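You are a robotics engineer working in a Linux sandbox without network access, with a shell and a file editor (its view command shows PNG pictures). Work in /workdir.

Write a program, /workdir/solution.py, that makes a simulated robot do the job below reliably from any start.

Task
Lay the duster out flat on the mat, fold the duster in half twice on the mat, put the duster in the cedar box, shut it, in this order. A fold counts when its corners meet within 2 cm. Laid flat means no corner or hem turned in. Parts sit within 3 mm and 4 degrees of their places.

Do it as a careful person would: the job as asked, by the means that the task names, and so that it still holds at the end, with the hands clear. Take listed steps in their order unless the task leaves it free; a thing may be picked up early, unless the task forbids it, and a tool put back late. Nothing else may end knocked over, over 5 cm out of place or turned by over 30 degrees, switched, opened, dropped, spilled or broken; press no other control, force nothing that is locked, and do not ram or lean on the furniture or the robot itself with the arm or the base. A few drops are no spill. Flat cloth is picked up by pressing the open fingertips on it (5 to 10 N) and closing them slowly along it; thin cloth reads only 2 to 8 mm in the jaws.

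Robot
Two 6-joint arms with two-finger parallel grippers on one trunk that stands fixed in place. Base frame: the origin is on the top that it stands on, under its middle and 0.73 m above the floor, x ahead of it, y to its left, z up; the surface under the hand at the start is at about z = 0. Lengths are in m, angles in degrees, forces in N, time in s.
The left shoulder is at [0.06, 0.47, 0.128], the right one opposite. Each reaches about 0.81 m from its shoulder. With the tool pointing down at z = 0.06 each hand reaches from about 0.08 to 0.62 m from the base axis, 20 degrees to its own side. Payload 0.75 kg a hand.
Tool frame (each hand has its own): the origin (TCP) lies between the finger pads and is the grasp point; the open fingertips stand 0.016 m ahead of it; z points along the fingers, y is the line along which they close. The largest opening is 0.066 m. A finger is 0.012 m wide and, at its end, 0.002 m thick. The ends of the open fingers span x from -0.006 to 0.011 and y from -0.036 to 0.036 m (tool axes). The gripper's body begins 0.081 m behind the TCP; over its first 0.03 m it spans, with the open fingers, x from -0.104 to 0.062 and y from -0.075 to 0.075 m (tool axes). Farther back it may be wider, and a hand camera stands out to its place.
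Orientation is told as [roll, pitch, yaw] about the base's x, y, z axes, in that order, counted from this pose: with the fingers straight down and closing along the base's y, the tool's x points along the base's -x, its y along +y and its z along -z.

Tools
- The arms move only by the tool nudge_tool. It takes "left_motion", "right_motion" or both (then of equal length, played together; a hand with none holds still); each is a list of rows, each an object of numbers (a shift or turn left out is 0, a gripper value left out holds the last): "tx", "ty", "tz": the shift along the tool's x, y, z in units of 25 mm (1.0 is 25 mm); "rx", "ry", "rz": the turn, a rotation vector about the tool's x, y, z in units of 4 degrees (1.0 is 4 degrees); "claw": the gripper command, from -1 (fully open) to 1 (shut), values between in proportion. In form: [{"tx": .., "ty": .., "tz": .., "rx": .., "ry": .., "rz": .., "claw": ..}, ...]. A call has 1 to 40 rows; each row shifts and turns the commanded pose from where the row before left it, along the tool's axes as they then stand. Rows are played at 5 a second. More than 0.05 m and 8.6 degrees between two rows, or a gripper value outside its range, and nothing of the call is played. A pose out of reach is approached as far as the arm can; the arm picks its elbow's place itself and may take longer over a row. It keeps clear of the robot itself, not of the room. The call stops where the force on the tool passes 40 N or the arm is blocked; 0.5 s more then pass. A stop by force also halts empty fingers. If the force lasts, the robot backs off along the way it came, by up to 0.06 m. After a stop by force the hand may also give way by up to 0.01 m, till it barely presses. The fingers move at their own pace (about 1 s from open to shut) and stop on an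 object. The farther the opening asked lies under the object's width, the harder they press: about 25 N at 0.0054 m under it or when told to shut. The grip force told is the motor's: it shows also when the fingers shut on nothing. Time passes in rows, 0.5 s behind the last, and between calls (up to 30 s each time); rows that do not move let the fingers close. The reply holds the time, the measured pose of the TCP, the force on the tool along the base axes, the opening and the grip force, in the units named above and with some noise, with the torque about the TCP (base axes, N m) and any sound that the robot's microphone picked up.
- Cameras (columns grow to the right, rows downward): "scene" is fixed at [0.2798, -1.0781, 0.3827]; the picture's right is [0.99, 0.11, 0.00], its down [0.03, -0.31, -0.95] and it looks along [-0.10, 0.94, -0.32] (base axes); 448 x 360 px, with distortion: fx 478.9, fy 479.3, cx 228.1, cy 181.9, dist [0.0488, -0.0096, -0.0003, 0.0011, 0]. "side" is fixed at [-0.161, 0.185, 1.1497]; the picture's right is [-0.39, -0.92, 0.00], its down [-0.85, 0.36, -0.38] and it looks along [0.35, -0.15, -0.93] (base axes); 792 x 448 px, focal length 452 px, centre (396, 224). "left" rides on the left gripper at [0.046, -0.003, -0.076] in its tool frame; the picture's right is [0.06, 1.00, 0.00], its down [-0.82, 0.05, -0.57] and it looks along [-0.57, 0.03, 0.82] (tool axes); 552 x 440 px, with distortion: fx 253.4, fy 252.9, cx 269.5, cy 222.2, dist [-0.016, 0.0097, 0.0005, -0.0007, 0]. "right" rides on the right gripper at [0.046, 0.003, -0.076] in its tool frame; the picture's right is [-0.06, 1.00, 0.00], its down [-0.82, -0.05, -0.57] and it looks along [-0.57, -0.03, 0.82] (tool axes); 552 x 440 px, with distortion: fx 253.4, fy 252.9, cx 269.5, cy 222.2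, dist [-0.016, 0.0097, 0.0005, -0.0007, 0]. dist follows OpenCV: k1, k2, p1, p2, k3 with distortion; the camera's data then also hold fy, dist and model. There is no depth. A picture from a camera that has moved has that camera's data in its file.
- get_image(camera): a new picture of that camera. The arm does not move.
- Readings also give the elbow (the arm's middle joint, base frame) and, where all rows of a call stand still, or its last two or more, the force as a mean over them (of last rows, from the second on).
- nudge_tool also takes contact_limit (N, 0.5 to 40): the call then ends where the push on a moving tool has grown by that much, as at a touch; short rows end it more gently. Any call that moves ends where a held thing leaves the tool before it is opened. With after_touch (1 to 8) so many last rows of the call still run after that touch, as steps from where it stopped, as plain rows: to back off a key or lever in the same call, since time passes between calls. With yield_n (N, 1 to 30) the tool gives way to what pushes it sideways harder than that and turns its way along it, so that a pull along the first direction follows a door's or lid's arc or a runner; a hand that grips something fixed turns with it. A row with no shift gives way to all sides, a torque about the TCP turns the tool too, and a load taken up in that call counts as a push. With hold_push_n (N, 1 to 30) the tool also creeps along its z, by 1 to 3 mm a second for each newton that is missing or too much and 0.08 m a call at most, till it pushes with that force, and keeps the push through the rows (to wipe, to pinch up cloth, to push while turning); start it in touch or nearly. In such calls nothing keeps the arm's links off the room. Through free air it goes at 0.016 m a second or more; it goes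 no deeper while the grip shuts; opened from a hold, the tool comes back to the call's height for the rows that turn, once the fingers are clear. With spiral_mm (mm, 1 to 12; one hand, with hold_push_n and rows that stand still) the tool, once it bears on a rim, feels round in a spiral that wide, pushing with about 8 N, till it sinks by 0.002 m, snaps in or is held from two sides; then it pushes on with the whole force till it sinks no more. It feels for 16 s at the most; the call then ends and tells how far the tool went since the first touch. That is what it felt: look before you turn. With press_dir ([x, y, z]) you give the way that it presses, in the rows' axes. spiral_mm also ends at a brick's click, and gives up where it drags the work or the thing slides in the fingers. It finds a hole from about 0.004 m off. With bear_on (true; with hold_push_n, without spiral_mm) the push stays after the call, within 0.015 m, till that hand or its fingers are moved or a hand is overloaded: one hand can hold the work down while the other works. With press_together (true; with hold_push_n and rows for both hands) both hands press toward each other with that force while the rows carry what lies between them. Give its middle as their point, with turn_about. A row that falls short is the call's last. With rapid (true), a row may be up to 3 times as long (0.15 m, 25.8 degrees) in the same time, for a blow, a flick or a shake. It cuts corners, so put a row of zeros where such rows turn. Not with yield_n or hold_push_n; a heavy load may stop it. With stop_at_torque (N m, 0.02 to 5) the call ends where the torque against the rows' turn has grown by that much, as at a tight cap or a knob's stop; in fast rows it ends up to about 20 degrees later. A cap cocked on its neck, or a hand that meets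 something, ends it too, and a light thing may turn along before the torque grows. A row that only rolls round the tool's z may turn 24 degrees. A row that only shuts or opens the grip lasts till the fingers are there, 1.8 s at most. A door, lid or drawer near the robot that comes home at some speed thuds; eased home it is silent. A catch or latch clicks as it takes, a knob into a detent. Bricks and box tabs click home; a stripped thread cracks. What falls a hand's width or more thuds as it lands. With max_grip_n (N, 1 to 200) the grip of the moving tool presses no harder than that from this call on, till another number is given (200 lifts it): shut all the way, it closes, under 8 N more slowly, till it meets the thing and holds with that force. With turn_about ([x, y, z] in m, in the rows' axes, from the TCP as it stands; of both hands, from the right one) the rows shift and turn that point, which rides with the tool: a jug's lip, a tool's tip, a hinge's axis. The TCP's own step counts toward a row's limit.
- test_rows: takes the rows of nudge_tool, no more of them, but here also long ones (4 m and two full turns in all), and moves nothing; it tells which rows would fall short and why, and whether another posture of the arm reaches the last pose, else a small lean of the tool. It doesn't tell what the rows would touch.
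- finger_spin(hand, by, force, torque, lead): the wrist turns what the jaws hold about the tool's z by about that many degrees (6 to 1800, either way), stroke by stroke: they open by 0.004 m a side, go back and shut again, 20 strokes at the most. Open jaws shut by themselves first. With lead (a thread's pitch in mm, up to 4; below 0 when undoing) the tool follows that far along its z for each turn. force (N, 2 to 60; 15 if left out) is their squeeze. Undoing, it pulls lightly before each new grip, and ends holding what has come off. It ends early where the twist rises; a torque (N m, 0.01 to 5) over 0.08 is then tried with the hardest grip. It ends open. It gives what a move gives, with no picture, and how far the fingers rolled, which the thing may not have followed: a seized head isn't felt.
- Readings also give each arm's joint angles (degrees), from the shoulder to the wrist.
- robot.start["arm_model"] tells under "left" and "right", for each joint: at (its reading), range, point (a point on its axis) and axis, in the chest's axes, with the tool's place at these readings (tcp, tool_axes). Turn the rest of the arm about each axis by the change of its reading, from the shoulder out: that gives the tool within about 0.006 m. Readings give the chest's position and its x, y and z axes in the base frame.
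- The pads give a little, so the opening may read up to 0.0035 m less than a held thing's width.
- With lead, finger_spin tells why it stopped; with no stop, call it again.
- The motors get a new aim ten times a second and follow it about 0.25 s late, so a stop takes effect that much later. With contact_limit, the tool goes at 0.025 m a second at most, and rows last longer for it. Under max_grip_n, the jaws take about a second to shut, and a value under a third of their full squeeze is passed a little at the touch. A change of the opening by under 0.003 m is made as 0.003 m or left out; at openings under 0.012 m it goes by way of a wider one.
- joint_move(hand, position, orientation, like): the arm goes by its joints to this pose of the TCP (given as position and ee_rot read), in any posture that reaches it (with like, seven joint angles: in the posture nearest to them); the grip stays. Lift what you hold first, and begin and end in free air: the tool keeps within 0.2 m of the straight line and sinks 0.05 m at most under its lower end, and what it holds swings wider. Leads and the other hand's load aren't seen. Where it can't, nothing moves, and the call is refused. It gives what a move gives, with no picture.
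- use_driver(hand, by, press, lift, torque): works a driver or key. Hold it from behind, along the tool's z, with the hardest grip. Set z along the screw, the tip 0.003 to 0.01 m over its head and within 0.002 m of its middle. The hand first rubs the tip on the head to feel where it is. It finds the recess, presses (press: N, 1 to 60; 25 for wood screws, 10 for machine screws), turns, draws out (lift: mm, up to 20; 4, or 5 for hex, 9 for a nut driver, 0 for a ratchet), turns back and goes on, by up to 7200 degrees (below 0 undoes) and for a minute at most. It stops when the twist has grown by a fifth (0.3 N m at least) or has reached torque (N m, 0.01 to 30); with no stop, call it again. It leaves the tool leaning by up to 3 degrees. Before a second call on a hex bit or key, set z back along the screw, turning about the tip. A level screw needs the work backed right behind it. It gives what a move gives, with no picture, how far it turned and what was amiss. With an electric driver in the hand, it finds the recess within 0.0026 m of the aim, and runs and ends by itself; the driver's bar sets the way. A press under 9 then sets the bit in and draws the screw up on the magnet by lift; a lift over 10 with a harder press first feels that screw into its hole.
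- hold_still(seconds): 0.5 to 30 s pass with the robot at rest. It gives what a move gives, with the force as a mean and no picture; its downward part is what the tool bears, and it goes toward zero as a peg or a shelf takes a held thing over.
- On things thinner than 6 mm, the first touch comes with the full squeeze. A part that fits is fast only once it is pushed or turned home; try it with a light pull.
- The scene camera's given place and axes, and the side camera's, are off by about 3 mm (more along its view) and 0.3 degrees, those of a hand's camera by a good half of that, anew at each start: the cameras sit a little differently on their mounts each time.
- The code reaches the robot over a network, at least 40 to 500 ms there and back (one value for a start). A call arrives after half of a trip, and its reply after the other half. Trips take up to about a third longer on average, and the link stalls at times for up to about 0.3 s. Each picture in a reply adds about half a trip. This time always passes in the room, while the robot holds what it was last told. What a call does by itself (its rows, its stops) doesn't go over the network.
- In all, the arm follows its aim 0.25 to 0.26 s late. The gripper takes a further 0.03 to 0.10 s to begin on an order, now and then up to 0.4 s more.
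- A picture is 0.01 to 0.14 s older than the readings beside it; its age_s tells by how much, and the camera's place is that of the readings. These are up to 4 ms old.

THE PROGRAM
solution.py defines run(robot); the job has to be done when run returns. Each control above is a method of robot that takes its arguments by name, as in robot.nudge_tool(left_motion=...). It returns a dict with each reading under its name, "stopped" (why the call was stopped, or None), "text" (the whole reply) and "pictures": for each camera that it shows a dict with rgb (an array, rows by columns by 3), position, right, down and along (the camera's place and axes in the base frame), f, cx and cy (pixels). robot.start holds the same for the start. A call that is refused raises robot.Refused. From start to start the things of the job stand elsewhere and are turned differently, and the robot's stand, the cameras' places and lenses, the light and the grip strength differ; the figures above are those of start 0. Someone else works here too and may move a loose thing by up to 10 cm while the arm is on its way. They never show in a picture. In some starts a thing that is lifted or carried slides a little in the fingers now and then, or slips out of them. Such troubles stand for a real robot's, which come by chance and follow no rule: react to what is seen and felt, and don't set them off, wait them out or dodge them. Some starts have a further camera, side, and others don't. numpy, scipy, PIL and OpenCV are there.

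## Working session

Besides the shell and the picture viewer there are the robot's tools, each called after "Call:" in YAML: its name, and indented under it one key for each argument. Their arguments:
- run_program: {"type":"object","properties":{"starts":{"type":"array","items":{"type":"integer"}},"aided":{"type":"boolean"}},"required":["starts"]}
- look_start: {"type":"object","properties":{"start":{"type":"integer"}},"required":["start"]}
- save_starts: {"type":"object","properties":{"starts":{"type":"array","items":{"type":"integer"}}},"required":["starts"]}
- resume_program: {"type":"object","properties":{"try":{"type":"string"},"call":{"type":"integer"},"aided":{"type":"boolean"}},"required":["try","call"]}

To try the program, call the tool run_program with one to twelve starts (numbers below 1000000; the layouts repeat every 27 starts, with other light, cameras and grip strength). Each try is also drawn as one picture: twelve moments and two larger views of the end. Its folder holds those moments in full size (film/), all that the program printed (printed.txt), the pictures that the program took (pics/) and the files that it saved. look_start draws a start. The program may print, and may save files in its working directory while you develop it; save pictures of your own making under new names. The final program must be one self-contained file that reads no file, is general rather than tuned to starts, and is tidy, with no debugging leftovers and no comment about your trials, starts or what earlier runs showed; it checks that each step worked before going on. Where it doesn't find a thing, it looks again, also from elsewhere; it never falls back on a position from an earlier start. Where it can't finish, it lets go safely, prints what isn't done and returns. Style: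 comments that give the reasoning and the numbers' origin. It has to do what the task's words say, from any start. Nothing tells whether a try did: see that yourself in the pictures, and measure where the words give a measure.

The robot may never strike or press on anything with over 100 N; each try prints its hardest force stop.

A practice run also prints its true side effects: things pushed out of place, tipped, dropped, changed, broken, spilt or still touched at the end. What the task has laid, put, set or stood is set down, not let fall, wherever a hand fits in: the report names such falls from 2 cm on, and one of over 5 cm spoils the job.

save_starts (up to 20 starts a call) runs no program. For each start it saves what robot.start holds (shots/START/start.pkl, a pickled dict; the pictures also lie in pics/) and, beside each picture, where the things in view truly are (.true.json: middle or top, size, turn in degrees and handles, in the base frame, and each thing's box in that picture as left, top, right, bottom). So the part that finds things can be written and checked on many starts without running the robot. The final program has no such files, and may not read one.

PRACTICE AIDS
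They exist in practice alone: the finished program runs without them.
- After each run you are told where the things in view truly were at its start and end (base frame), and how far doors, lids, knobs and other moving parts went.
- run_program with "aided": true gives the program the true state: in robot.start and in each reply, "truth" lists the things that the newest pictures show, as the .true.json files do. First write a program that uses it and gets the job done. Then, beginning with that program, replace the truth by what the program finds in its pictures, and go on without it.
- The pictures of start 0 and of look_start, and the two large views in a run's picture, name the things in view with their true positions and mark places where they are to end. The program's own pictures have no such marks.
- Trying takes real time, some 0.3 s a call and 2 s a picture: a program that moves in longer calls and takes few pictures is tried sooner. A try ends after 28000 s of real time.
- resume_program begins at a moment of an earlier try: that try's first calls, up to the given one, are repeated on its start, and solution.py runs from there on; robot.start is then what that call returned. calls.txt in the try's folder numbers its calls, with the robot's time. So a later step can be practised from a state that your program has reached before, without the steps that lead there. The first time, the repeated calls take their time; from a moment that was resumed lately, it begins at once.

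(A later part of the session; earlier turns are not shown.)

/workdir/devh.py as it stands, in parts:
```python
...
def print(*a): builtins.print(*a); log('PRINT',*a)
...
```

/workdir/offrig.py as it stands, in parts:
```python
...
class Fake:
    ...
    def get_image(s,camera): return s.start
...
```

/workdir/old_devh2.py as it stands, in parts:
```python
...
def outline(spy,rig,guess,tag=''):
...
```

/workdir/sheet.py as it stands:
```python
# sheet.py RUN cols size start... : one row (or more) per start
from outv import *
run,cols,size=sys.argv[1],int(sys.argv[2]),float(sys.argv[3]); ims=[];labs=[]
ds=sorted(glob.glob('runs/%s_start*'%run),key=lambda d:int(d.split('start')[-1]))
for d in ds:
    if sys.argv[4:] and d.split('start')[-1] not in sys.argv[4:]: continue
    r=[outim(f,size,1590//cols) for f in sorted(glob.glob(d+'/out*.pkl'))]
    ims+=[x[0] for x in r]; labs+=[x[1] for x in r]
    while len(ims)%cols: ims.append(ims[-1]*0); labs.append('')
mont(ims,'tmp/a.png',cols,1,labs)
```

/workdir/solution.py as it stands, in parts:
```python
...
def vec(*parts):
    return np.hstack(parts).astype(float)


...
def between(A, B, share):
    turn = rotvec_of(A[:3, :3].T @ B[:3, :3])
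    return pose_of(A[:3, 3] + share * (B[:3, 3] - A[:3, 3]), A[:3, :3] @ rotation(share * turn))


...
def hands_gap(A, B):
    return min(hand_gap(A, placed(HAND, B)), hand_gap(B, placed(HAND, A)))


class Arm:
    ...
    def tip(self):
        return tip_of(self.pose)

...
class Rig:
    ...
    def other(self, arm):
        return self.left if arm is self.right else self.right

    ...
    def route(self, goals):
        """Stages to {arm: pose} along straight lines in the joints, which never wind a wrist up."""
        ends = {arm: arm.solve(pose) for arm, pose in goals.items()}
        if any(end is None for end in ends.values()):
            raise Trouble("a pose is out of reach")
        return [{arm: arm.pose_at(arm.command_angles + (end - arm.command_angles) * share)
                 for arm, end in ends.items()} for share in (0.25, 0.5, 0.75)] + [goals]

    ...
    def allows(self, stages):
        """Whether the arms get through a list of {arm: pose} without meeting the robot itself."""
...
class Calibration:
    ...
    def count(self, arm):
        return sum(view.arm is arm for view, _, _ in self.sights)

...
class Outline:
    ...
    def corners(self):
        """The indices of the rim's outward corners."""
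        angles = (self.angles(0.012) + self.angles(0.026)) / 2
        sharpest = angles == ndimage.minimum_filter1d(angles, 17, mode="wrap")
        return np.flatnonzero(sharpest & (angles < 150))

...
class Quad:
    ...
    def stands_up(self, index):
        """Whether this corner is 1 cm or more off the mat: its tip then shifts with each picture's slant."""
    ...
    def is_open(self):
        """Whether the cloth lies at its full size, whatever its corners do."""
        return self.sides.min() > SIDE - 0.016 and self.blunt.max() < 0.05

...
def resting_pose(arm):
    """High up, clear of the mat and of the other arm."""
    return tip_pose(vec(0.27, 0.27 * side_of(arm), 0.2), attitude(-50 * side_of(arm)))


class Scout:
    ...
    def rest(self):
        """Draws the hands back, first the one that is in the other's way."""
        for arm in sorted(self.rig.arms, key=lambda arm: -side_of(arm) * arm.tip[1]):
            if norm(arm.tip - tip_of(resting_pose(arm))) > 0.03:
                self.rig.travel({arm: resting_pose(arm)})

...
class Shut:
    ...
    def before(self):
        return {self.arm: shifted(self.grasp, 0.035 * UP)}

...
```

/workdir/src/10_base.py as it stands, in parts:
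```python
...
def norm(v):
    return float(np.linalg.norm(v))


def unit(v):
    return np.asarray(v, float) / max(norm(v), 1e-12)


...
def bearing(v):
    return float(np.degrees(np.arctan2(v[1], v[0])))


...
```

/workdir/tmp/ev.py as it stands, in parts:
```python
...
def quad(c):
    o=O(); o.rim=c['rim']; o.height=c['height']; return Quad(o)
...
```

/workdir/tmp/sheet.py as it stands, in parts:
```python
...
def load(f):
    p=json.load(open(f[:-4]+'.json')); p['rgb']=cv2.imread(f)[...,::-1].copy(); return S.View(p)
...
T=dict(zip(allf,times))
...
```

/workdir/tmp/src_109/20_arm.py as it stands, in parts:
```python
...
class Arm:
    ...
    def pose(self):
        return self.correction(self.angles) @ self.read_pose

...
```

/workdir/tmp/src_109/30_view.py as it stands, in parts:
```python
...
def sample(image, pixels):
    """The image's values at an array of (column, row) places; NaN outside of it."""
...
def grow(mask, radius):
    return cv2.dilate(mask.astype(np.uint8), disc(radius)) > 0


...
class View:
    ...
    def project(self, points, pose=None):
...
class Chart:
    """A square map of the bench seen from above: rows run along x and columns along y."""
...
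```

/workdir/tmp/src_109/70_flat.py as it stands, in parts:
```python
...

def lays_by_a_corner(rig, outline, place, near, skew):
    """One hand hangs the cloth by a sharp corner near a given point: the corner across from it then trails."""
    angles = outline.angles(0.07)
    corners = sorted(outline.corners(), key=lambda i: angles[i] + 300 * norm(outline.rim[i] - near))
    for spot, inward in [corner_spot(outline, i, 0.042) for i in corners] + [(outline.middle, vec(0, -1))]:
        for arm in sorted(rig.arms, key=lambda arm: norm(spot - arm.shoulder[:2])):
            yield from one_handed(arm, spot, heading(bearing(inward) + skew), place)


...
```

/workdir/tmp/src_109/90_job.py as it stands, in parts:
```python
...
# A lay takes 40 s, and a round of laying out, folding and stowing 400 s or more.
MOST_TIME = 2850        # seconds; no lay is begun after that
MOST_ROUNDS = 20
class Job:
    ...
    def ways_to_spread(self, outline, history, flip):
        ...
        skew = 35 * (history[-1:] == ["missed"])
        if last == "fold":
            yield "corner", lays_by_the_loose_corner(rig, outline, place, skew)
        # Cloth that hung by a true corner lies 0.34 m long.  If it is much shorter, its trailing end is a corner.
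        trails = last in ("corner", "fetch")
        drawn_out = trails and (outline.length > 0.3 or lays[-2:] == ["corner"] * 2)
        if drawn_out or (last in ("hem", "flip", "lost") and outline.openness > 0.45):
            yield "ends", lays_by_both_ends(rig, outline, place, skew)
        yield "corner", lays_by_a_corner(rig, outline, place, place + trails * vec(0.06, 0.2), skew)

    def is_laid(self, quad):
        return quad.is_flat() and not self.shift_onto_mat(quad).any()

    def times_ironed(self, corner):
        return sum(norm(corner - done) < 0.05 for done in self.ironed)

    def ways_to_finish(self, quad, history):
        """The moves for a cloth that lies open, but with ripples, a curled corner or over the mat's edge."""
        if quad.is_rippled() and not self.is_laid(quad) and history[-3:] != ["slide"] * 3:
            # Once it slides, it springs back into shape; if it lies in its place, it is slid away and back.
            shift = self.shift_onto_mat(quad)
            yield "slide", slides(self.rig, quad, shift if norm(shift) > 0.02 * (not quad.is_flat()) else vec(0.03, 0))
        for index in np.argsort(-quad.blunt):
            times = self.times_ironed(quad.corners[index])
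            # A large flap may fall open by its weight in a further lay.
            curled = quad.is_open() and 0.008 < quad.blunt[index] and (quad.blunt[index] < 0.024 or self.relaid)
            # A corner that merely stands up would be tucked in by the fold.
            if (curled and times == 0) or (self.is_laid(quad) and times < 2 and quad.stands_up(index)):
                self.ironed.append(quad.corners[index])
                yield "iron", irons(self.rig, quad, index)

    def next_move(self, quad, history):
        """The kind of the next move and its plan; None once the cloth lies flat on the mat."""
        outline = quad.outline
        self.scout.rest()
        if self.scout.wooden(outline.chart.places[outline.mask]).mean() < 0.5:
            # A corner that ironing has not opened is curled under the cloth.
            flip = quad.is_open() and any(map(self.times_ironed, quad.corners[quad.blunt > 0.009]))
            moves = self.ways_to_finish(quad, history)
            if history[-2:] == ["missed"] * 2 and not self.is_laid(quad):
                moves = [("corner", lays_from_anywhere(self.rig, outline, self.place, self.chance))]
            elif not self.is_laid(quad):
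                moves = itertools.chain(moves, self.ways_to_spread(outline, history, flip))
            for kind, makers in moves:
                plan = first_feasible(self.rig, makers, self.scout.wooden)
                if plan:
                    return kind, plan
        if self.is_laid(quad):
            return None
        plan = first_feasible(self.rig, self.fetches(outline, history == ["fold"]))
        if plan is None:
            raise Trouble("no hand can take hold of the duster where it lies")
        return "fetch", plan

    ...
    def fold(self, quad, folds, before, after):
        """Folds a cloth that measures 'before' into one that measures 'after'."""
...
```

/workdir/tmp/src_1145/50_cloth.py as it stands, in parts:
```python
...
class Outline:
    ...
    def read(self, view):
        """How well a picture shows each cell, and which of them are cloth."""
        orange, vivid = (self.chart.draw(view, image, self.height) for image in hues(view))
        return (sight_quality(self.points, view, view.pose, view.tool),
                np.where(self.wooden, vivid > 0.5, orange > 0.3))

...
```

View /workdir/tmp/sheet112.png

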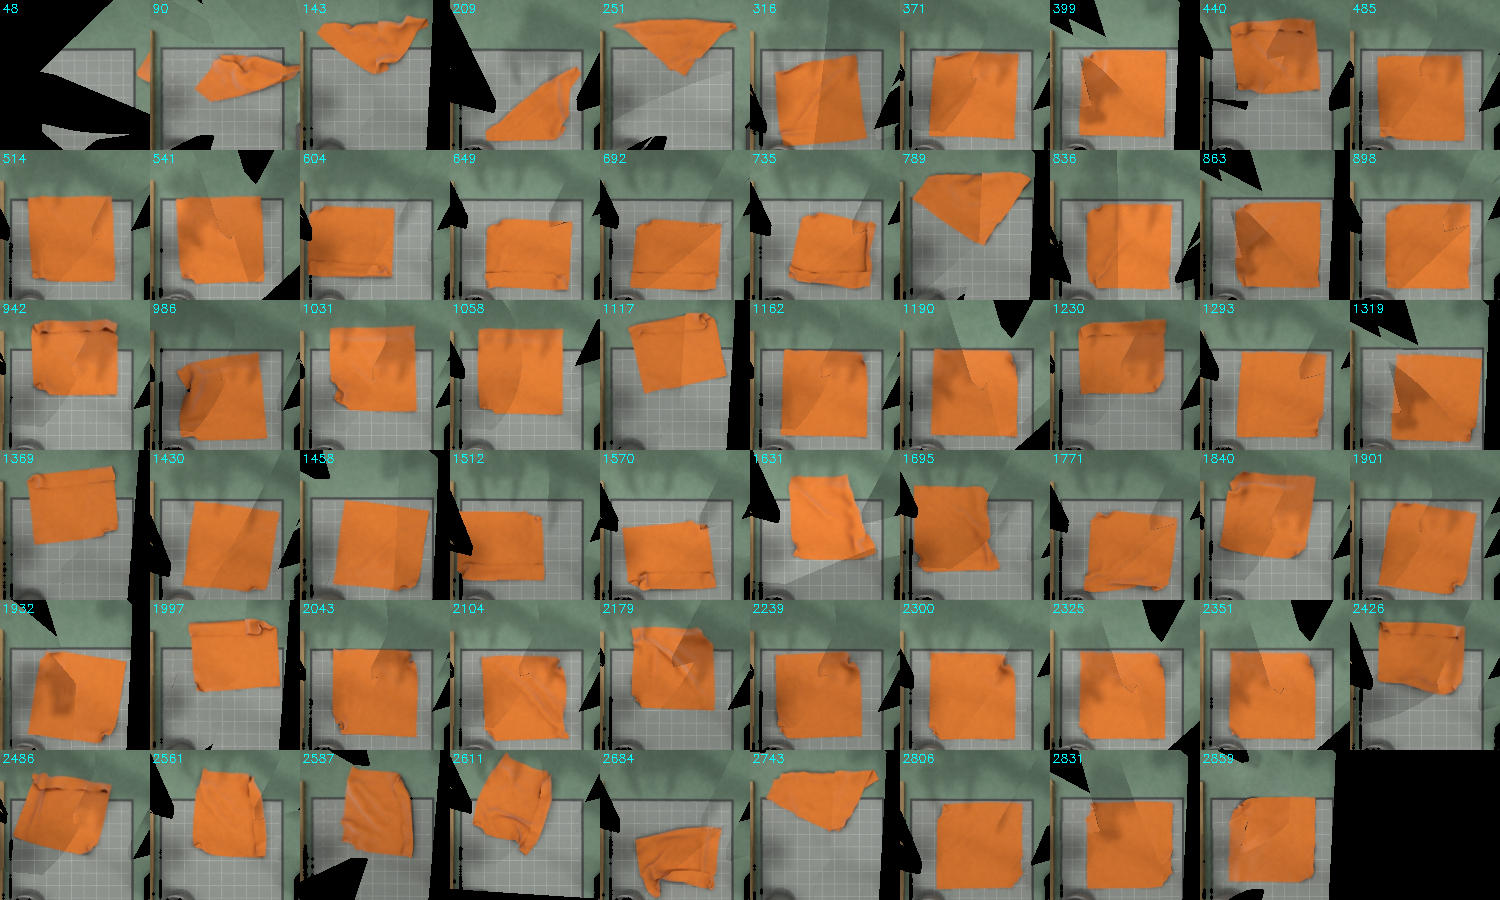

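View /workdir/tmp/sheet110.png

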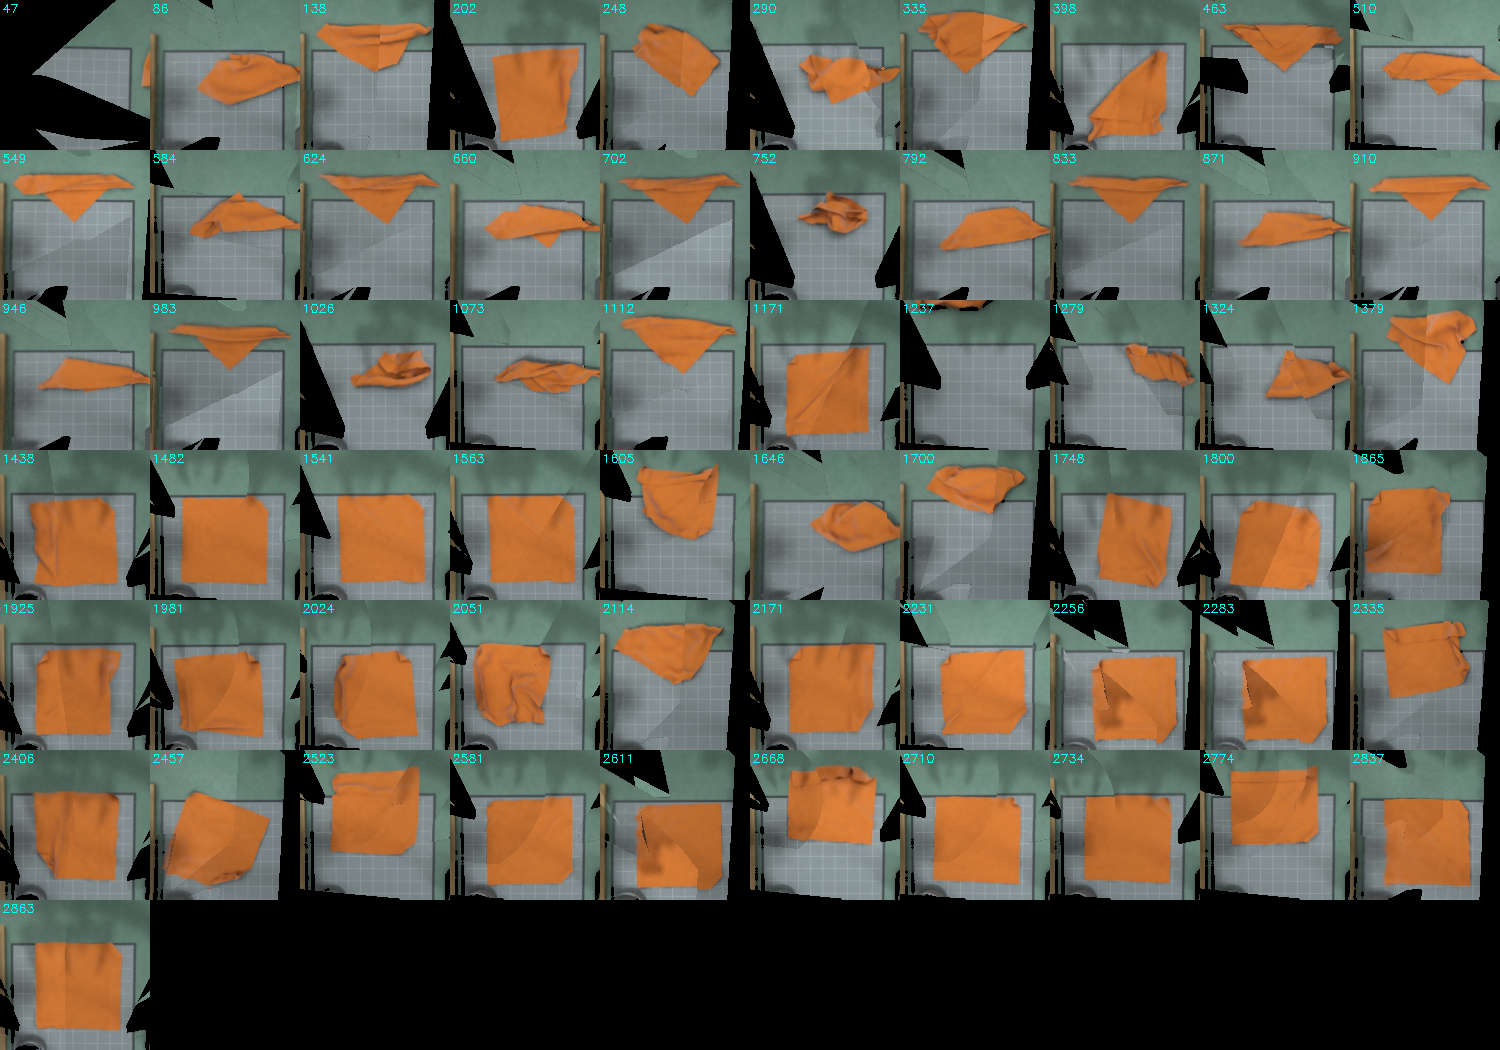

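View /workdir/tmp/sheet117.png

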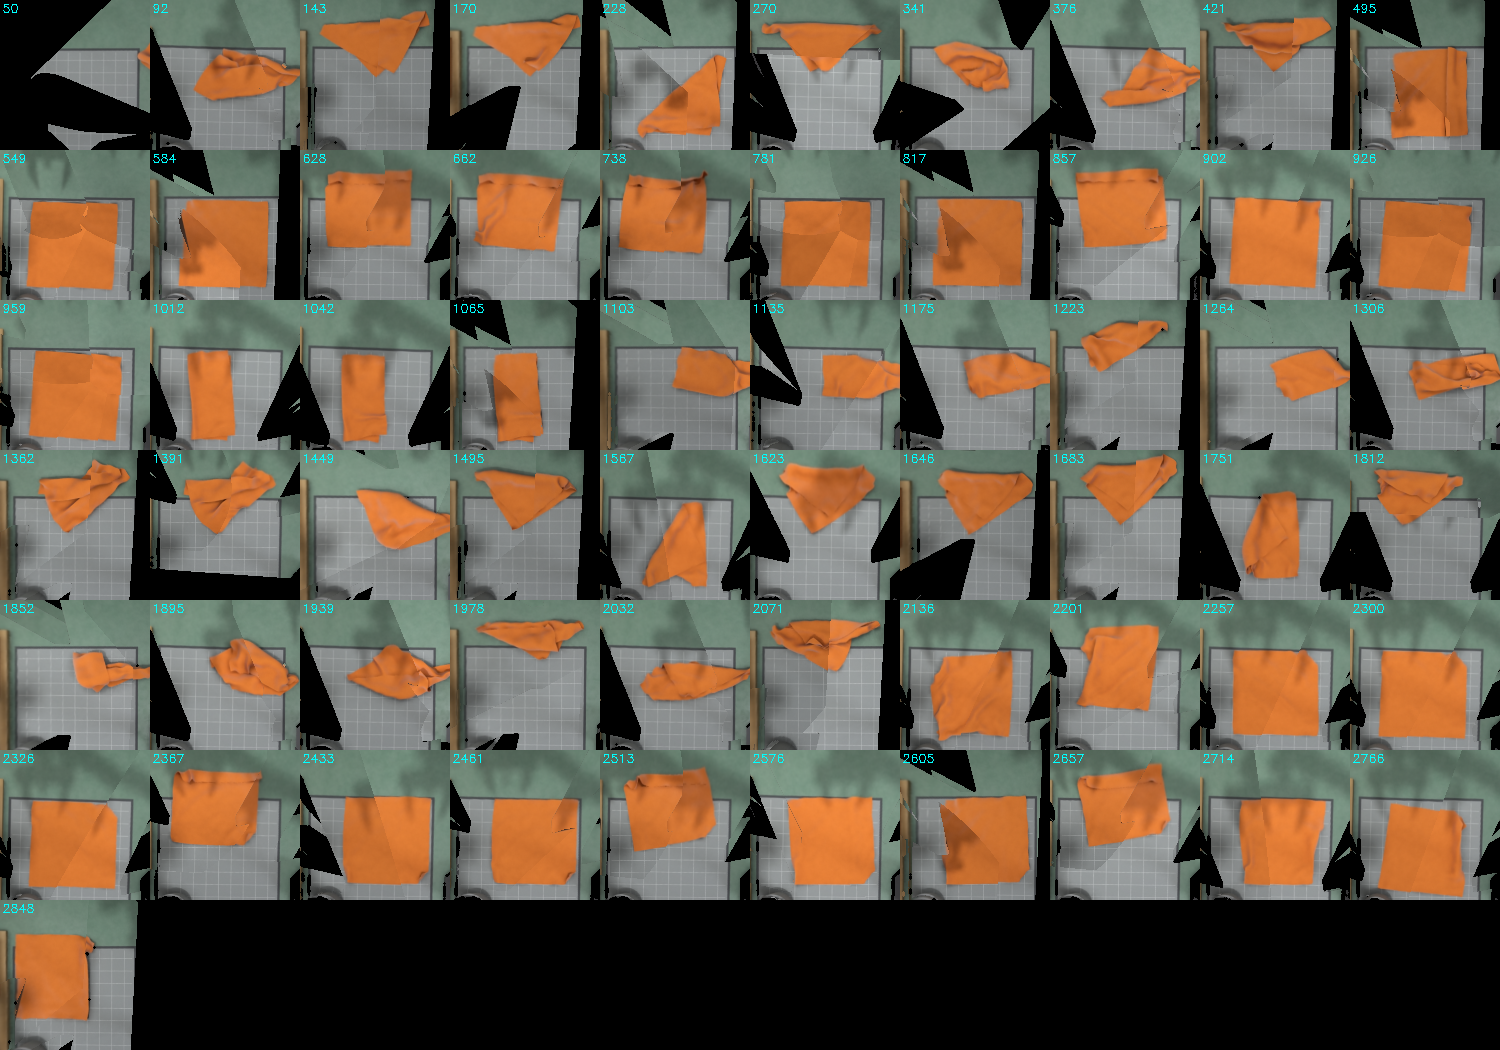

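View /workdir/tmp/sheet116.png

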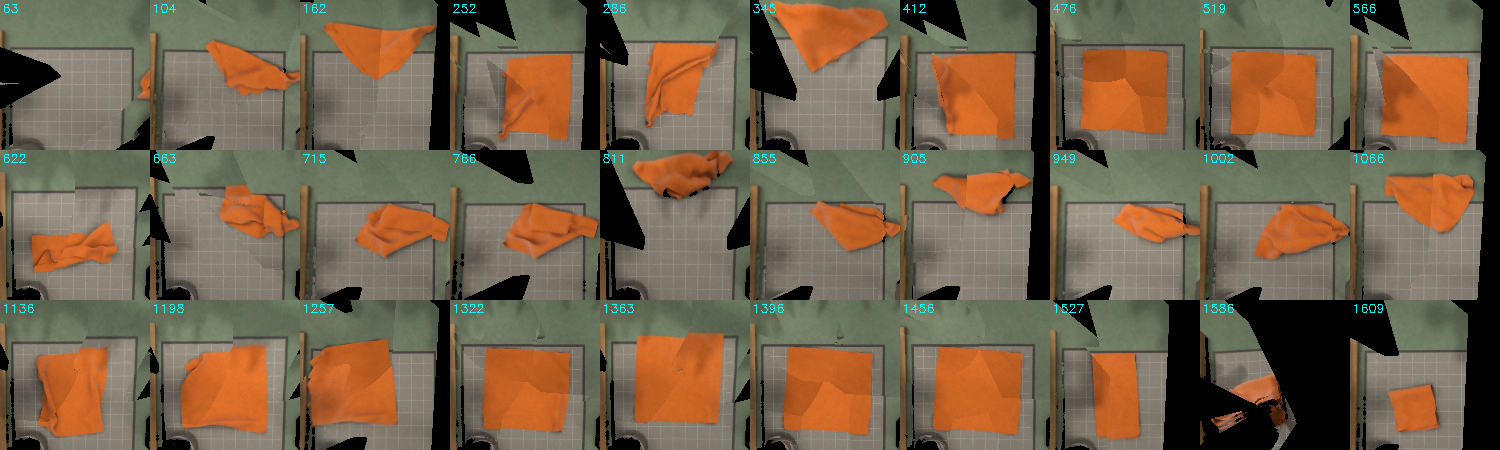

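View /workdir/tmp/sheet108.png

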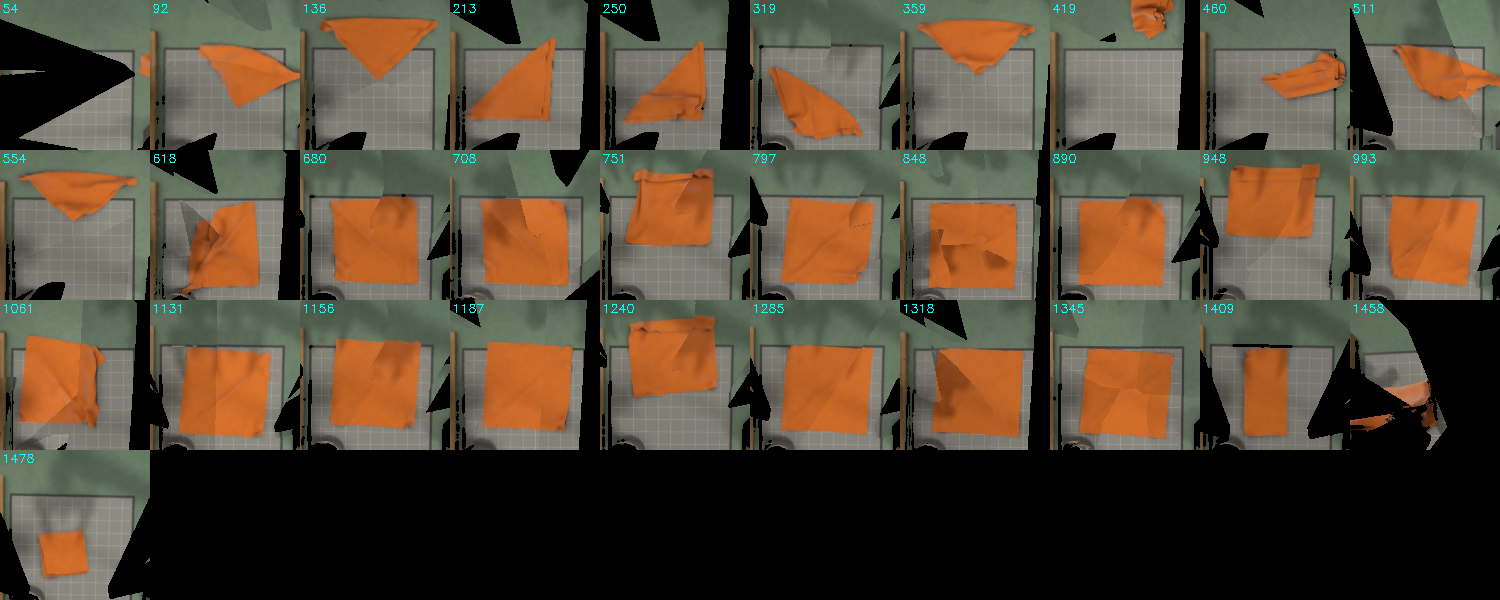

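```bash
cd /workdir && for f in $(ls -d runs/*_start* | awk -F_ '!s[$1]++'); do grep -hiE '^\s*(#|"""|def |class ).*(under|curl|unroll|untuck)' $f/solution.py 2>/dev/null | sed "s|^ *||" | grep -iE 'curl|unroll|untuck|flap' | sed "s|^|${f:5:3} |"; done | awk '{k=$0; sub(/^[0-9]+ /,"",k)} !s[k]++' | cut -c1-170; ls
```

```text
059 """The quad once more, with each corner seen from straight above: a curled one hides at a slant."""
079 """A corner that has curled over onto the cloth stays so when the cloth hangs: it is brushed outward."""
079 # A corner that neither brushing nor a further lay has opened is curled under the cloth.
083 # The stroke's last 2 cm are pressed, to iron the curl out; more would ripple the cloth.
096 """The moves for a cloth that lies open, but with ripples, a curled corner or over the mat's edge."""
098 """A plan: shut fingertips land inside a curled corner and open toward it.
098 """A corner that has curled over onto the cloth stays so when the cloth hangs: it is ironed outward."""
098 # A corner that neither ironing nor a further lay has opened is curled under the cloth.
101 """A plan: shut fingertips land inside a curled corner and open until the outer one stands on its tip.
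101 # The curl's tip lies twice as far in as its bend, and the fingers land 14 mm beyond it.
101 # A corner that ironing has not opened is curled under the cloth.
__pycache__
allv.py
build.py
cal.py
calfit.py
cornv.py
crop.py
dev.py
devh.py
exp.py
lag.py
last.sh
mont.py
off.py
offrig.py
old_devh.py
old_devh2.py
outv.py
pick.py
pics
pinv.py
prof.sh
rep.sh
runs
scv.py
sheet.py
shots
show.sh
solution.py
src
start0
t1.py
t2.py
tmp
topv.py
```

```bash
cd /workdir && cat > tmp/zoom.py <<'EOF'
import re
src=open('/workdir/tmp/sheet.py').read().split("N=150")[0]
exec(src)
want=[int(a) for a in sys.argv[2:]]
N=240; ch=S.Chart((0.25,-0.14),0.48,0.002); P=np.dstack([ch.places,np.zeros(ch.places.shape[:2])]); cols=[]
for g in groups:
    if not any(abs(T[g[0]]-w)<1.5 for w in want): continue
    vs=[load(f) for f in g]; best=np.zeros(P.shape[:2]); m=np.zeros(P.shape[:2],bool)
    def qual(v,P):
        rgb=S.sample(v.rgb,v.project(P)); ok=np.isfinite(rgb).all(2)&~S.grow(np.nan_to_num(rgb).max(2)<55,1)
        return np.nan_to_num(rgb),ok*(v.pose[2,3]/np.linalg.norm(P-v.pose[:3,3],axis=2))
    for v in vs:
        v.pose=v.told@C; rgb,q=qual(v,P); k=q>best; m[k]=(rgb[...,0]>1.8*rgb[...,2])[k]; best=np.maximum(best,q)
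    m&=ch.places[...,1]<0.07
    lab,n=S.ndimage.label(m); m=lab==np.bincount(lab[m]).argmax()
    cs=cv2.boxPoints(cv2.minAreaRect((ch.places[m]*1000).astype(np.float32)))/1000; cs=np.array(sorted(cs,key=lambda c:S.bearing(c-cs.mean(0))))
    col=[]
    for c in cs:
        c2=S.Chart(c+0.035*S.unit(cs.mean(0)-c),0.1,0.1/124); P2=np.dstack([c2.places,np.full(c2.places.shape[:2],0.003)])
        rgb,q=max((qual(v,P2) for v in vs),key=lambda r:r[1].mean())
        gch=rgb[...,1]; o=rgb[...,0]>1.8*rgb[...,2]; med=np.median(gch[o]) if o.any() else 100
        img=np.clip(128+(gch/med-1)*500,0,255)[...,None]*np.ones(3); img[~o]*=[0.3,0.4,0.6]
        col.append(img.astype(np.uint8)[::-1,::-1])
    img=np.vstack(col).copy(); cv2.putText(img,'%d'%T[g[0]],(2,12),0,0.45,(255,255,0),1); cols.append(img)
while len(cols)%12: cols.append(cols[0]*0)
Image.fromarray(np.vstack([np.hstack(cols[i:i+12]) for i in range(0,len(cols),12)])).save('/workdir/tmp/zoom%s.png'%run)
EOF
python3 tmp/zoom.py 112 371 399 485 514 541 836 863 898 1031 1058 1162 1190 1293 1319 1430 1458 1901 1932 2239 2300 2325 2351 2806 2831 & python3 tmp/zoom.py 110 1482 1541 1563 2231 2256 2283 2581 2611 2710 2734 2837 2863; wait; awk '$2>195 && $2<250' runs/109_start110/calls.txt | tr '\n' ';'
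```

```text
115 195.9 s nudge_tool;116 197.6 s nudge_tool;117 198.6 s nudge_tool;118 199.1 s test_rows;119 199.2 s test_rows;120 201.8 s nudge_tool;121 202.0 s get_image;122 204.8 s nudge_tool;123 206.2 s test_rows;124 209.0 s nudge_tool;125 210.0 s nudge_tool;126 211.8 s nudge_tool;127 213.4 s nudge_tool;128 214.8 s nudge_tool;129 216.3 s nudge_tool;130 223.9 s nudge_tool;131 227.8 s nudge_tool;132 229.1 s nudge_tool;133 231.3 s nudge_tool;134 231.7 s test_rows;135 232.8 s nudge_tool;136 233.1 s test_rows;137 234.3 s nudge_tool;138 234.7 s test_rows;139 235.8 s nudge_tool;140 236.2 s test_rows;141 237.4 s nudge_tool;142 237.8 s test_rows;143 238.8 s nudge_tool;144 239.6 s test_rows;145 241.0 s nudge_tool;146 241.4 s test_rows;147 242.4 s nudge_tool;148 242.7 s test_rows;149 244.1 s nudge_tool;150 244.5 s test_rows;151 245.3 s nudge_tool;152 245.8 s test_rows;153 245.9 s test_rows;154 248.4 s nudge_tool;155 248.5 s get_image;156 249.1 s test_rows;
```

View /workdir/tmp/zoom112.png

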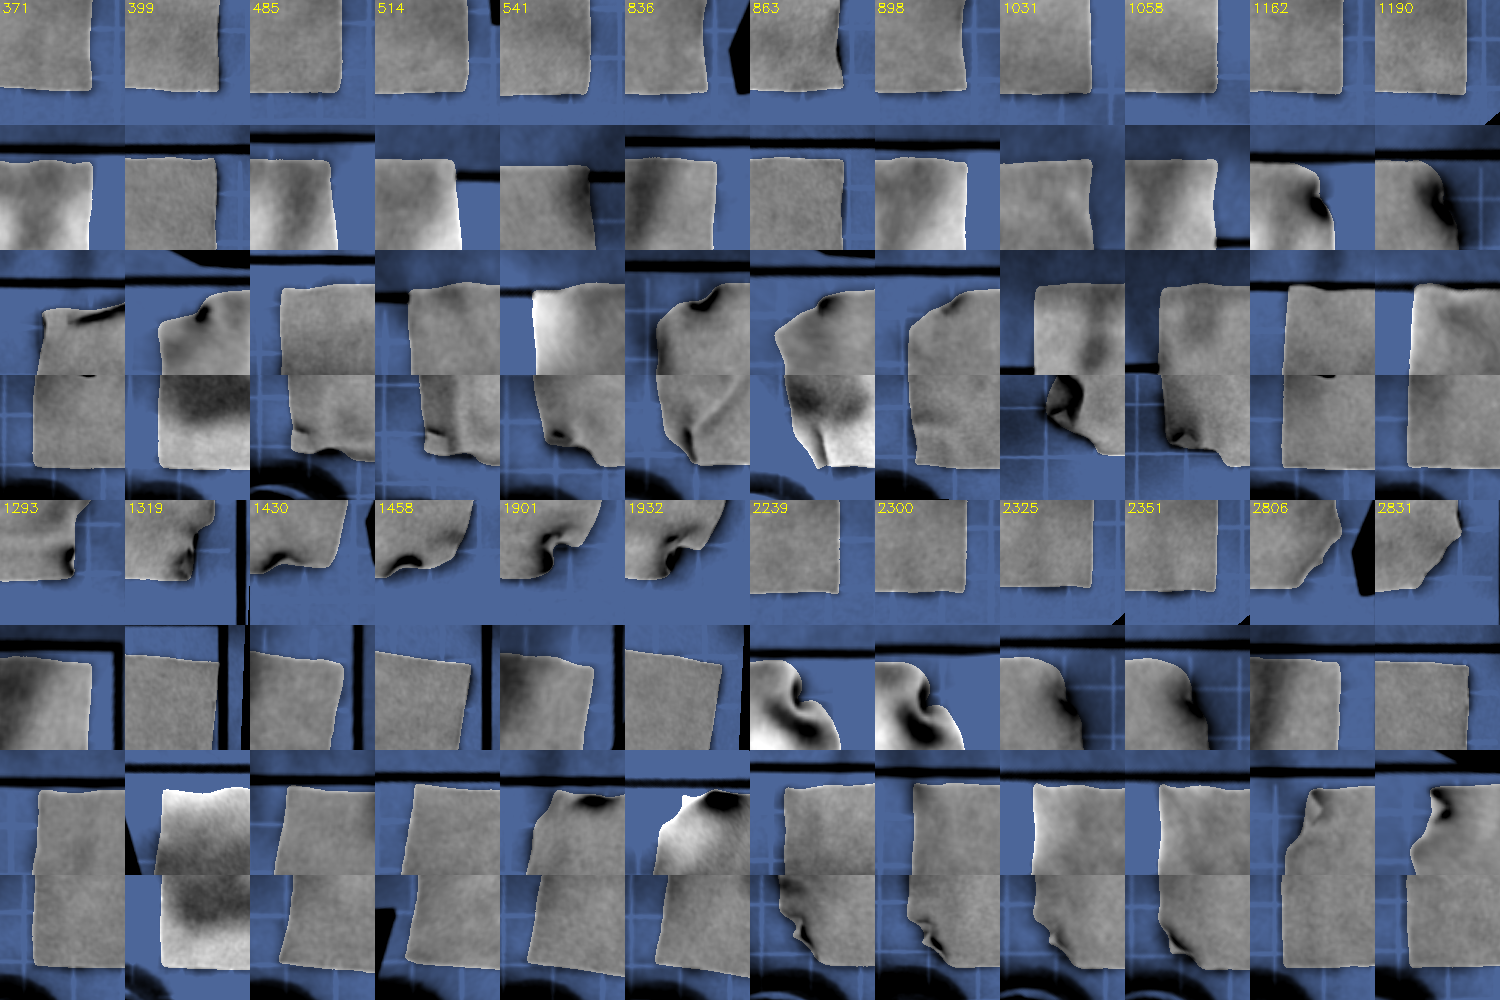

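View /workdir/tmp/zoom110.png

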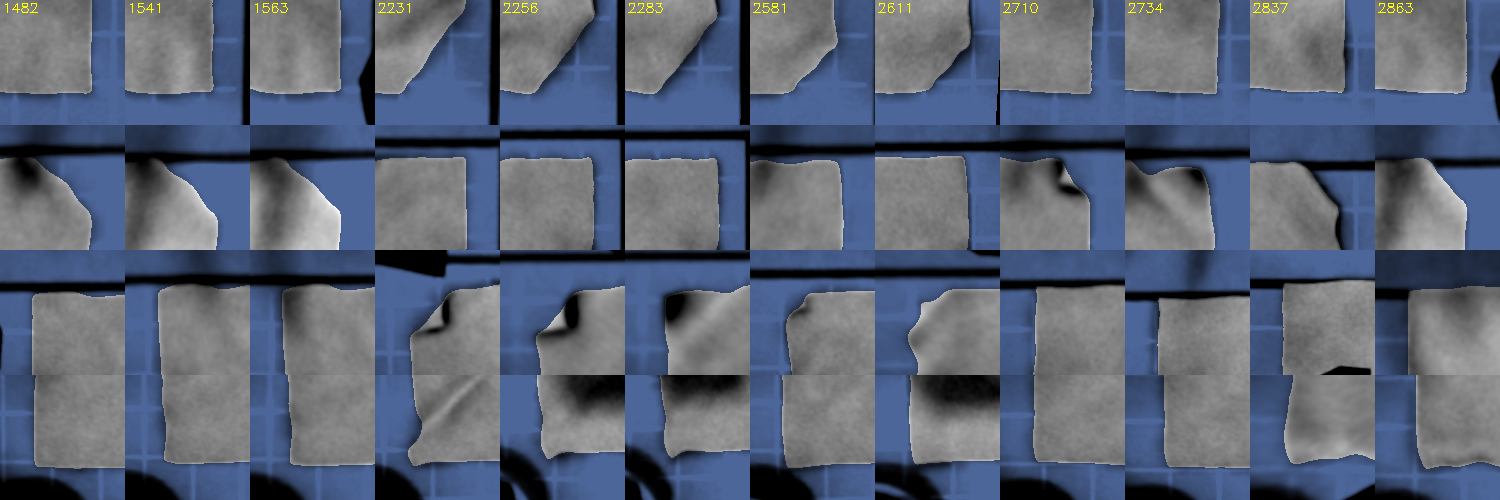

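```bash
cd /workdir && cat > tmp/ironst.py <<'EOF'
import glob,pickle,numpy as np
rows=[]
for d in sorted(glob.glob('/workdir/runs/10[1-8]_start*')):
    fs=sorted(glob.glob(d+'/out*.pkl')); O=[pickle.load(open(f,'rb')) for f in fs]
    for a,b in zip(O,O[1:]):
        if b['tag']!='iron' or 'marks' not in a or a['truth'] is None or b['truth'] is None or a['call']==b['call']: continue
        spot=np.array(a['marks'][0]); Q=a['quad']; c=Q[np.linalg.norm(Q-spot,axis=1).argmin()]
        if not 0.05<np.linalg.norm(c-spot)<0.08: continue
        dg=(Q.mean(0)-c); dd=np.linalg.norm(a['rim']-c,axis=1); n=a['rim'][dd.argmin()]-c
        ang=np.degrees(np.angle((n@[1,1j])/(dg@[1,1j])))
        t=a['truth'][np.linalg.norm(a['truth'][:,:2]-c,axis=1).argmin()]; tn=t[:2]-c
        tang=np.degrees(np.angle((tn@[1,1j])/(dg@[1,1j])))
        Q2=b['quad']; c2=Q2[np.linalg.norm(Q2-c,axis=1).argmin()]; b2=np.linalg.norm(b['rim']-c2,axis=1).min()
        if dd.min()>0.008: rows.append((t[2]>0.004,abs(tang),'%s z%d blunt %d -> %d  nearest %d tip %d at %d'%(d[-12:],t[2]*1000,dd.min()*1000,b2*1000,ang,tang,np.linalg.norm(tn)*1000)))
for r in sorted(rows): print('T' if r[0] else 'U',r[2])
EOF
python3 tmp/ironst.py
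```

```text
U /103_start84 z1 blunt 18 -> 20  nearest -22 tip 0 at 28
U /103_start85 z1 blunt 14 -> 14  nearest -11 tip 0 at 21
U 108_start101 z1 blunt 20 -> 20  nearest 2 tip 2 at 34
U /103_start84 z1 blunt 8 -> 17  nearest -7 tip -6 at 6
U /107_start83 z4 blunt 9 -> 14  nearest 9 tip 6 at 5
U 108_start100 z2 blunt 39 -> 45  nearest 15 tip 9 at 74
U /103_start95 z3 blunt 16 -> 12  nearest -6 tip -10 at 14
U /108_start98 z1 blunt 12 -> 15  nearest -22 tip 12 at 21
U 108_start107 z1 blunt 32 -> 37  nearest 13 tip 12 at 66
U /103_start84 z1 blunt 22 -> 7  nearest -16 tip -14 at 36
U 108_start100 z1 blunt 21 -> 17  nearest 15 tip 15 at 18
U /107_start74 z1 blunt 17 -> 9  nearest 32 tip 26 at 15
U /107_start78 z1 blunt 8 -> 10  nearest -13 tip -33 at 7
U /103_start84 z1 blunt 19 -> 41  nearest -38 tip -38 at 48
U 108_start100 z1 blunt 11 -> 13  nearest -15 tip -43 at 9
U /103_start85 z4 blunt 8 -> 14  nearest -17 tip -54 at 5
U /108_start96 z1 blunt 11 -> 6  nearest -23 tip -58 at 12
U /107_start83 z1 blunt 8 -> 7  nearest 24 tip 63 at 9
U /108_start96 z1 blunt 8 -> 7  nearest -34 tip -88 at 11
T /101_start75 z23 blunt 23 -> 8  nearest -16 tip 0 at 34
T /103_start84 z14 blunt 12 -> 14  nearest -2 tip 0 at 18
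T /107_start77 z13 blunt 12 -> 7  nearest -5 tip 3 at 14
T /103_start92 z21 blunt 12 -> 4  nearest -4 tip 4 at 13
T /107_start94 z17 blunt 11 -> 11  nearest 6 tip 4 at 8
T /107_start80 z26 blunt 16 -> 9  nearest 1 tip 6 at 18
T /108_start98 z16 blunt 9 -> 7  nearest 1 tip -6 at 13
T 108_start105 z13 blunt 11 -> 5  nearest -12 tip -9 at 18
T /103_start91 z22 blunt 20 -> 4  nearest -3 tip -10 at 34
T 108_start107 z15 blunt 11 -> 11  nearest -17 tip 10 at 19
T /108_start99 z5 blunt 10 -> 10  nearest -8 tip -11 at 9
T /108_start99 z11 blunt 12 -> 9  nearest -14 tip -13 at 15
T /108_start98 z24 blunt 16 -> 8  nearest 15 tip 15 at 19
```

```bash
cd /workdir && python3 - <<'EOF'
def sub(path, old, new):
    s=open(path).read(); assert s.count(old)==1,(path,old,s.count(old)); open(path,'w').write(s.replace(old,new))
J='src/90_job.py'
sub(J,'''    def times_ironed(self, corner):
        return sum(norm(corner - done) < 0.05 for done in self.ironed)
''','''    def ironings(self, corner):
        """How blunt this corner was each time that it was ironed."""
        return [blunt for place, blunt in self.ironed if norm(corner - place) < 0.05]
''')
sub(J,'''            times = self.times_ironed(quad.corners[index])
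            # A large flap may fall open by its weight in a further lay.
            curled = quad.is_open() and 0.008 < quad.blunt[index] and (quad.blunt[index] < 0.024 or self.relaid)
            # A corner that merely stands up would be tucked in by the fold.
            if (curled and times == 0) or (self.is_laid(quad) and times < 2 and quad.stands_up(index)):
                self.ironed.append(quad.corners[index])
''','''            blunt, before = quad.blunt[index], self.ironings(quad.corners[index])
            # A large flap may fall open by its weight in a further lay.
            curled = quad.is_open() and 0.008 < blunt and (blunt < 0.024 or self.relaid)
            # A curl that has given way to the iron is on top; the outline is good to about 2 mm.
            yields = not before or (len(before) < 3 and blunt < before[-1] - 0.0025 and not self.is_laid(quad))
            # A corner that merely stands up would be tucked in by the fold.
            if (curled and yields) or ((curled or self.is_laid(quad)) and len(before) < 2 and quad.stands_up(index)):
                self.ironed.append((quad.corners[index], blunt))
''')
sub(J,'map(self.times_ironed,','map(self.ironings,')
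sub(J,'''        yield "corner", lays_by_a_corner(rig, outline, place, place + trails * vec(0.06, 0.2), skew)
''','''        near = place + trails * vec(0.06, 0.2)
        if lays[-3:] == ["ends", "corner", "ends"]:
            # The cloth has rolled up between those ends, and unrolls when it hangs by the corner toward the robot.
            yield "corner", lays_by_a_corner(rig, outline, place, outline.middle - vec(0.1, 0), skew, haste=3000)
        yield "corner", lays_by_a_corner(rig, outline, place, near, skew)
''')
sub(J,'''        near = place + trails * vec(0.06, 0.2)
''','')
sub(J,'''outline, place, near, skew)
''','''outline, place, place + trails * vec(0.06, 0.2), skew)
''')
sub(J,'haste=3000','per_metre=3000')
F='src/70_flat.py'
sub(F,'''def lays_by_a_corner(rig, outline, place, near, skew):
    """One hand hangs the cloth by a sharp corner near a given point: the corner across from it then trails."""
''','''def lays_by_a_corner(rig, outline, place, near, skew, per_metre=300):
    """One hand hangs the cloth by a sharp corner near a given point: the corner across from it then trails.

    A metre's distance from that point counts as much as so many degrees of the corner's angle.
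    """
''')
sub(F,'angles[i] + 300 * norm','angles[i] + per_metre * norm')
sub(J,'MOST_TIME = 2850 ','MOST_TIME = 7000 ')
EOF
python3 build.py && cp solution.py tmp/solution_110.py && cat > tmp/exp_e.py <<'EOF'
def run(robot):
    np.set_printoptions(precision=3,suppress=True,linewidth=200)
    job=Job(robot); rig=job.rig; L,R=rig.arms
    def show(tag):
        print(tag,'gap %.3f'%hands_gap(L.pose,R.pose),*[(a.name,a.tip.round(3).tolist(),np.degrees(a.angles).round().tolist(),a.force.tolist(),a.width) for a in rig.arms])
    show('start'); print(robot.start.get('text'))
    robot.get_image(camera='scene')
    try: robot.get_image(camera='side')
    except Exception as e: print(e)
    for arm in rig.arms:
        for goals in ({arm:resting_pose(arm)},):
            st=rig.route(goals); print(arm.name,'allows',rig.allows(st),[round(hands_gap(between(arm.aim,st[0][arm],s),rig.other(arm).aim),3) for s in (0.1,0.25,0.5,1)])
    try: job.scout.rest()
    except Trouble as t: print('rest:',t)
    show('after'); robot.get_image(camera='scene')
EOF
python3 build.py 99 tmp/exp_e.py
```

```text
(no output)
```

Call:
resume_program:
  try: "109_start110"
  call: 133
  aided: false

```text
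start 110: the program ran to its end; ended at 238 s after 9 calls; force stops 3, the hardest at 40 N; side effects: none; picture: runs/110_start110/film.png
truly, at the start (base frame, m): duster middle [0.329, -0.473, 0.015], its own corners [[0.402, -0.538, 0.001], [0.339, -0.585, 0.001], [0.266, -0.367, 0.001], [0.412, -0.475, 0.01]], 36% lying open; mat top [0.158, -0.131, 0.0], turned 90.0 degrees; duster box top [0.288, 0.204, 0.017], turned -180.0 degrees; cedar lid middle [0.063, 0.204, 0.027], turned -90.0 degrees; cedar box middle [0.288, 0.204, 0.035], turned -90.0 degrees; cedar box job board middle [0.183, 0.204, 0.006], turned -90.0 degrees
truly, at the end (base frame, m): duster middle [0.35, -0.141, 0.008], its own corners [[0.206, -0.193, 0.004], [0.367, 0.002, 0.001], [0.386, -0.024, 0.001], [0.277, -0.193, 0.005]], 51% lying open; mat top [0.158, -0.131, 0.0], turned 90.0 degrees; duster box top [0.288, 0.204, 0.017], turned -180.0 degrees; cedar lid middle [0.063, 0.204, 0.027], turned -90.0 degrees; cedar box middle [0.288, 0.204, 0.035], turned -90.0 degrees; cedar box job board middle [0.183, 0.204, 0.006], turned -90.0 degrees
start gap 0.045 ('left', [0.386, -0.037, 0.225], [56.0, 52.0, 5.0, 4.0, 102.0, 23.0], [3.83, -5.8, 4.3], 0.0398) ('right', [0.289, -0.187, 0.256], [52.0, 2.0, 79.0, -1.0, 100.0, -97.0], [-5.79, -7.14, -7.79], 0.0403)
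t: 231.3
left_position: [0.3841, -0.0314, 0.2403]
left_ee_rot: [-11.5, -17.9, -32.5]
left_ft_force: [4.9, -7.0, 6.5]
left_mean force: [3.83, -5.8, 4.3]
left_ft_torque: [-0.15, -0.06, 0.0]
left_width: 0.0398
left_finger_force: 0.0
left_joint angles: [55.9, 52.4, 0.0, 4.7, 3.7, 102.0, 23.0]
left_elbow: [0.214, 0.2429, 0.2641]
right_position: [0.2886, -0.1863, 0.2717]
right_ee_rot: [0.8, 0.5, 148.4]
right_ft_force: [-5.8, -6.4, -7.9]
right_mean force: [-5.79, -7.14, -7.79]
right_ft_torque: [0.16, -0.28, -0.08]
right_width: 0.0403
right_finger_force: 0.1
right_joint angles: [51.5, 2.1, 0.0, 79.2, -0.7, 99.5, -97.0]
right_elbow: [0.1041, -0.415, 0.4258]
left joints allow a turn about the tool's z of: [190.0, -150.0]
right joints allow a turn about the tool's z of: [270.0, -70.0]
chest position: [0.0, -0.0, 0.128]
chest axes: [[1.0, 0.0, 0.0], [0.0, 1.0, 0.0], [0.0, 0.0, 1.0]]
stops so far: 2, the hardest at 40 N
left allows False [np.float64(0.049), np.float64(0.055), np.float64(0.065), np.float64(0.084)]
right allows True [np.float64(0.048), np.float64(0.049), np.float64(0.048), np.float64(0.05)]
rest: a hand was stopped on its way: stopped in row 3 (left hand): the force on the tool passed its limit at 40 N (the readings are from after the stop); the commanded pose is now the measured one
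after gap 0.085 ('left', [0.387, -0.017, 0.22], [55.0, 53.0, 4.0, 4.0, 107.0, 21.0], [12.9, -18.0, 15.7], 0.0658) ('right', [0.271, -0.267, 0.2], [44.0, -12.0, 106.0, 0.0, 87.0, -6.0], [-1.7, -1.1, -1.4], 0.066)
```

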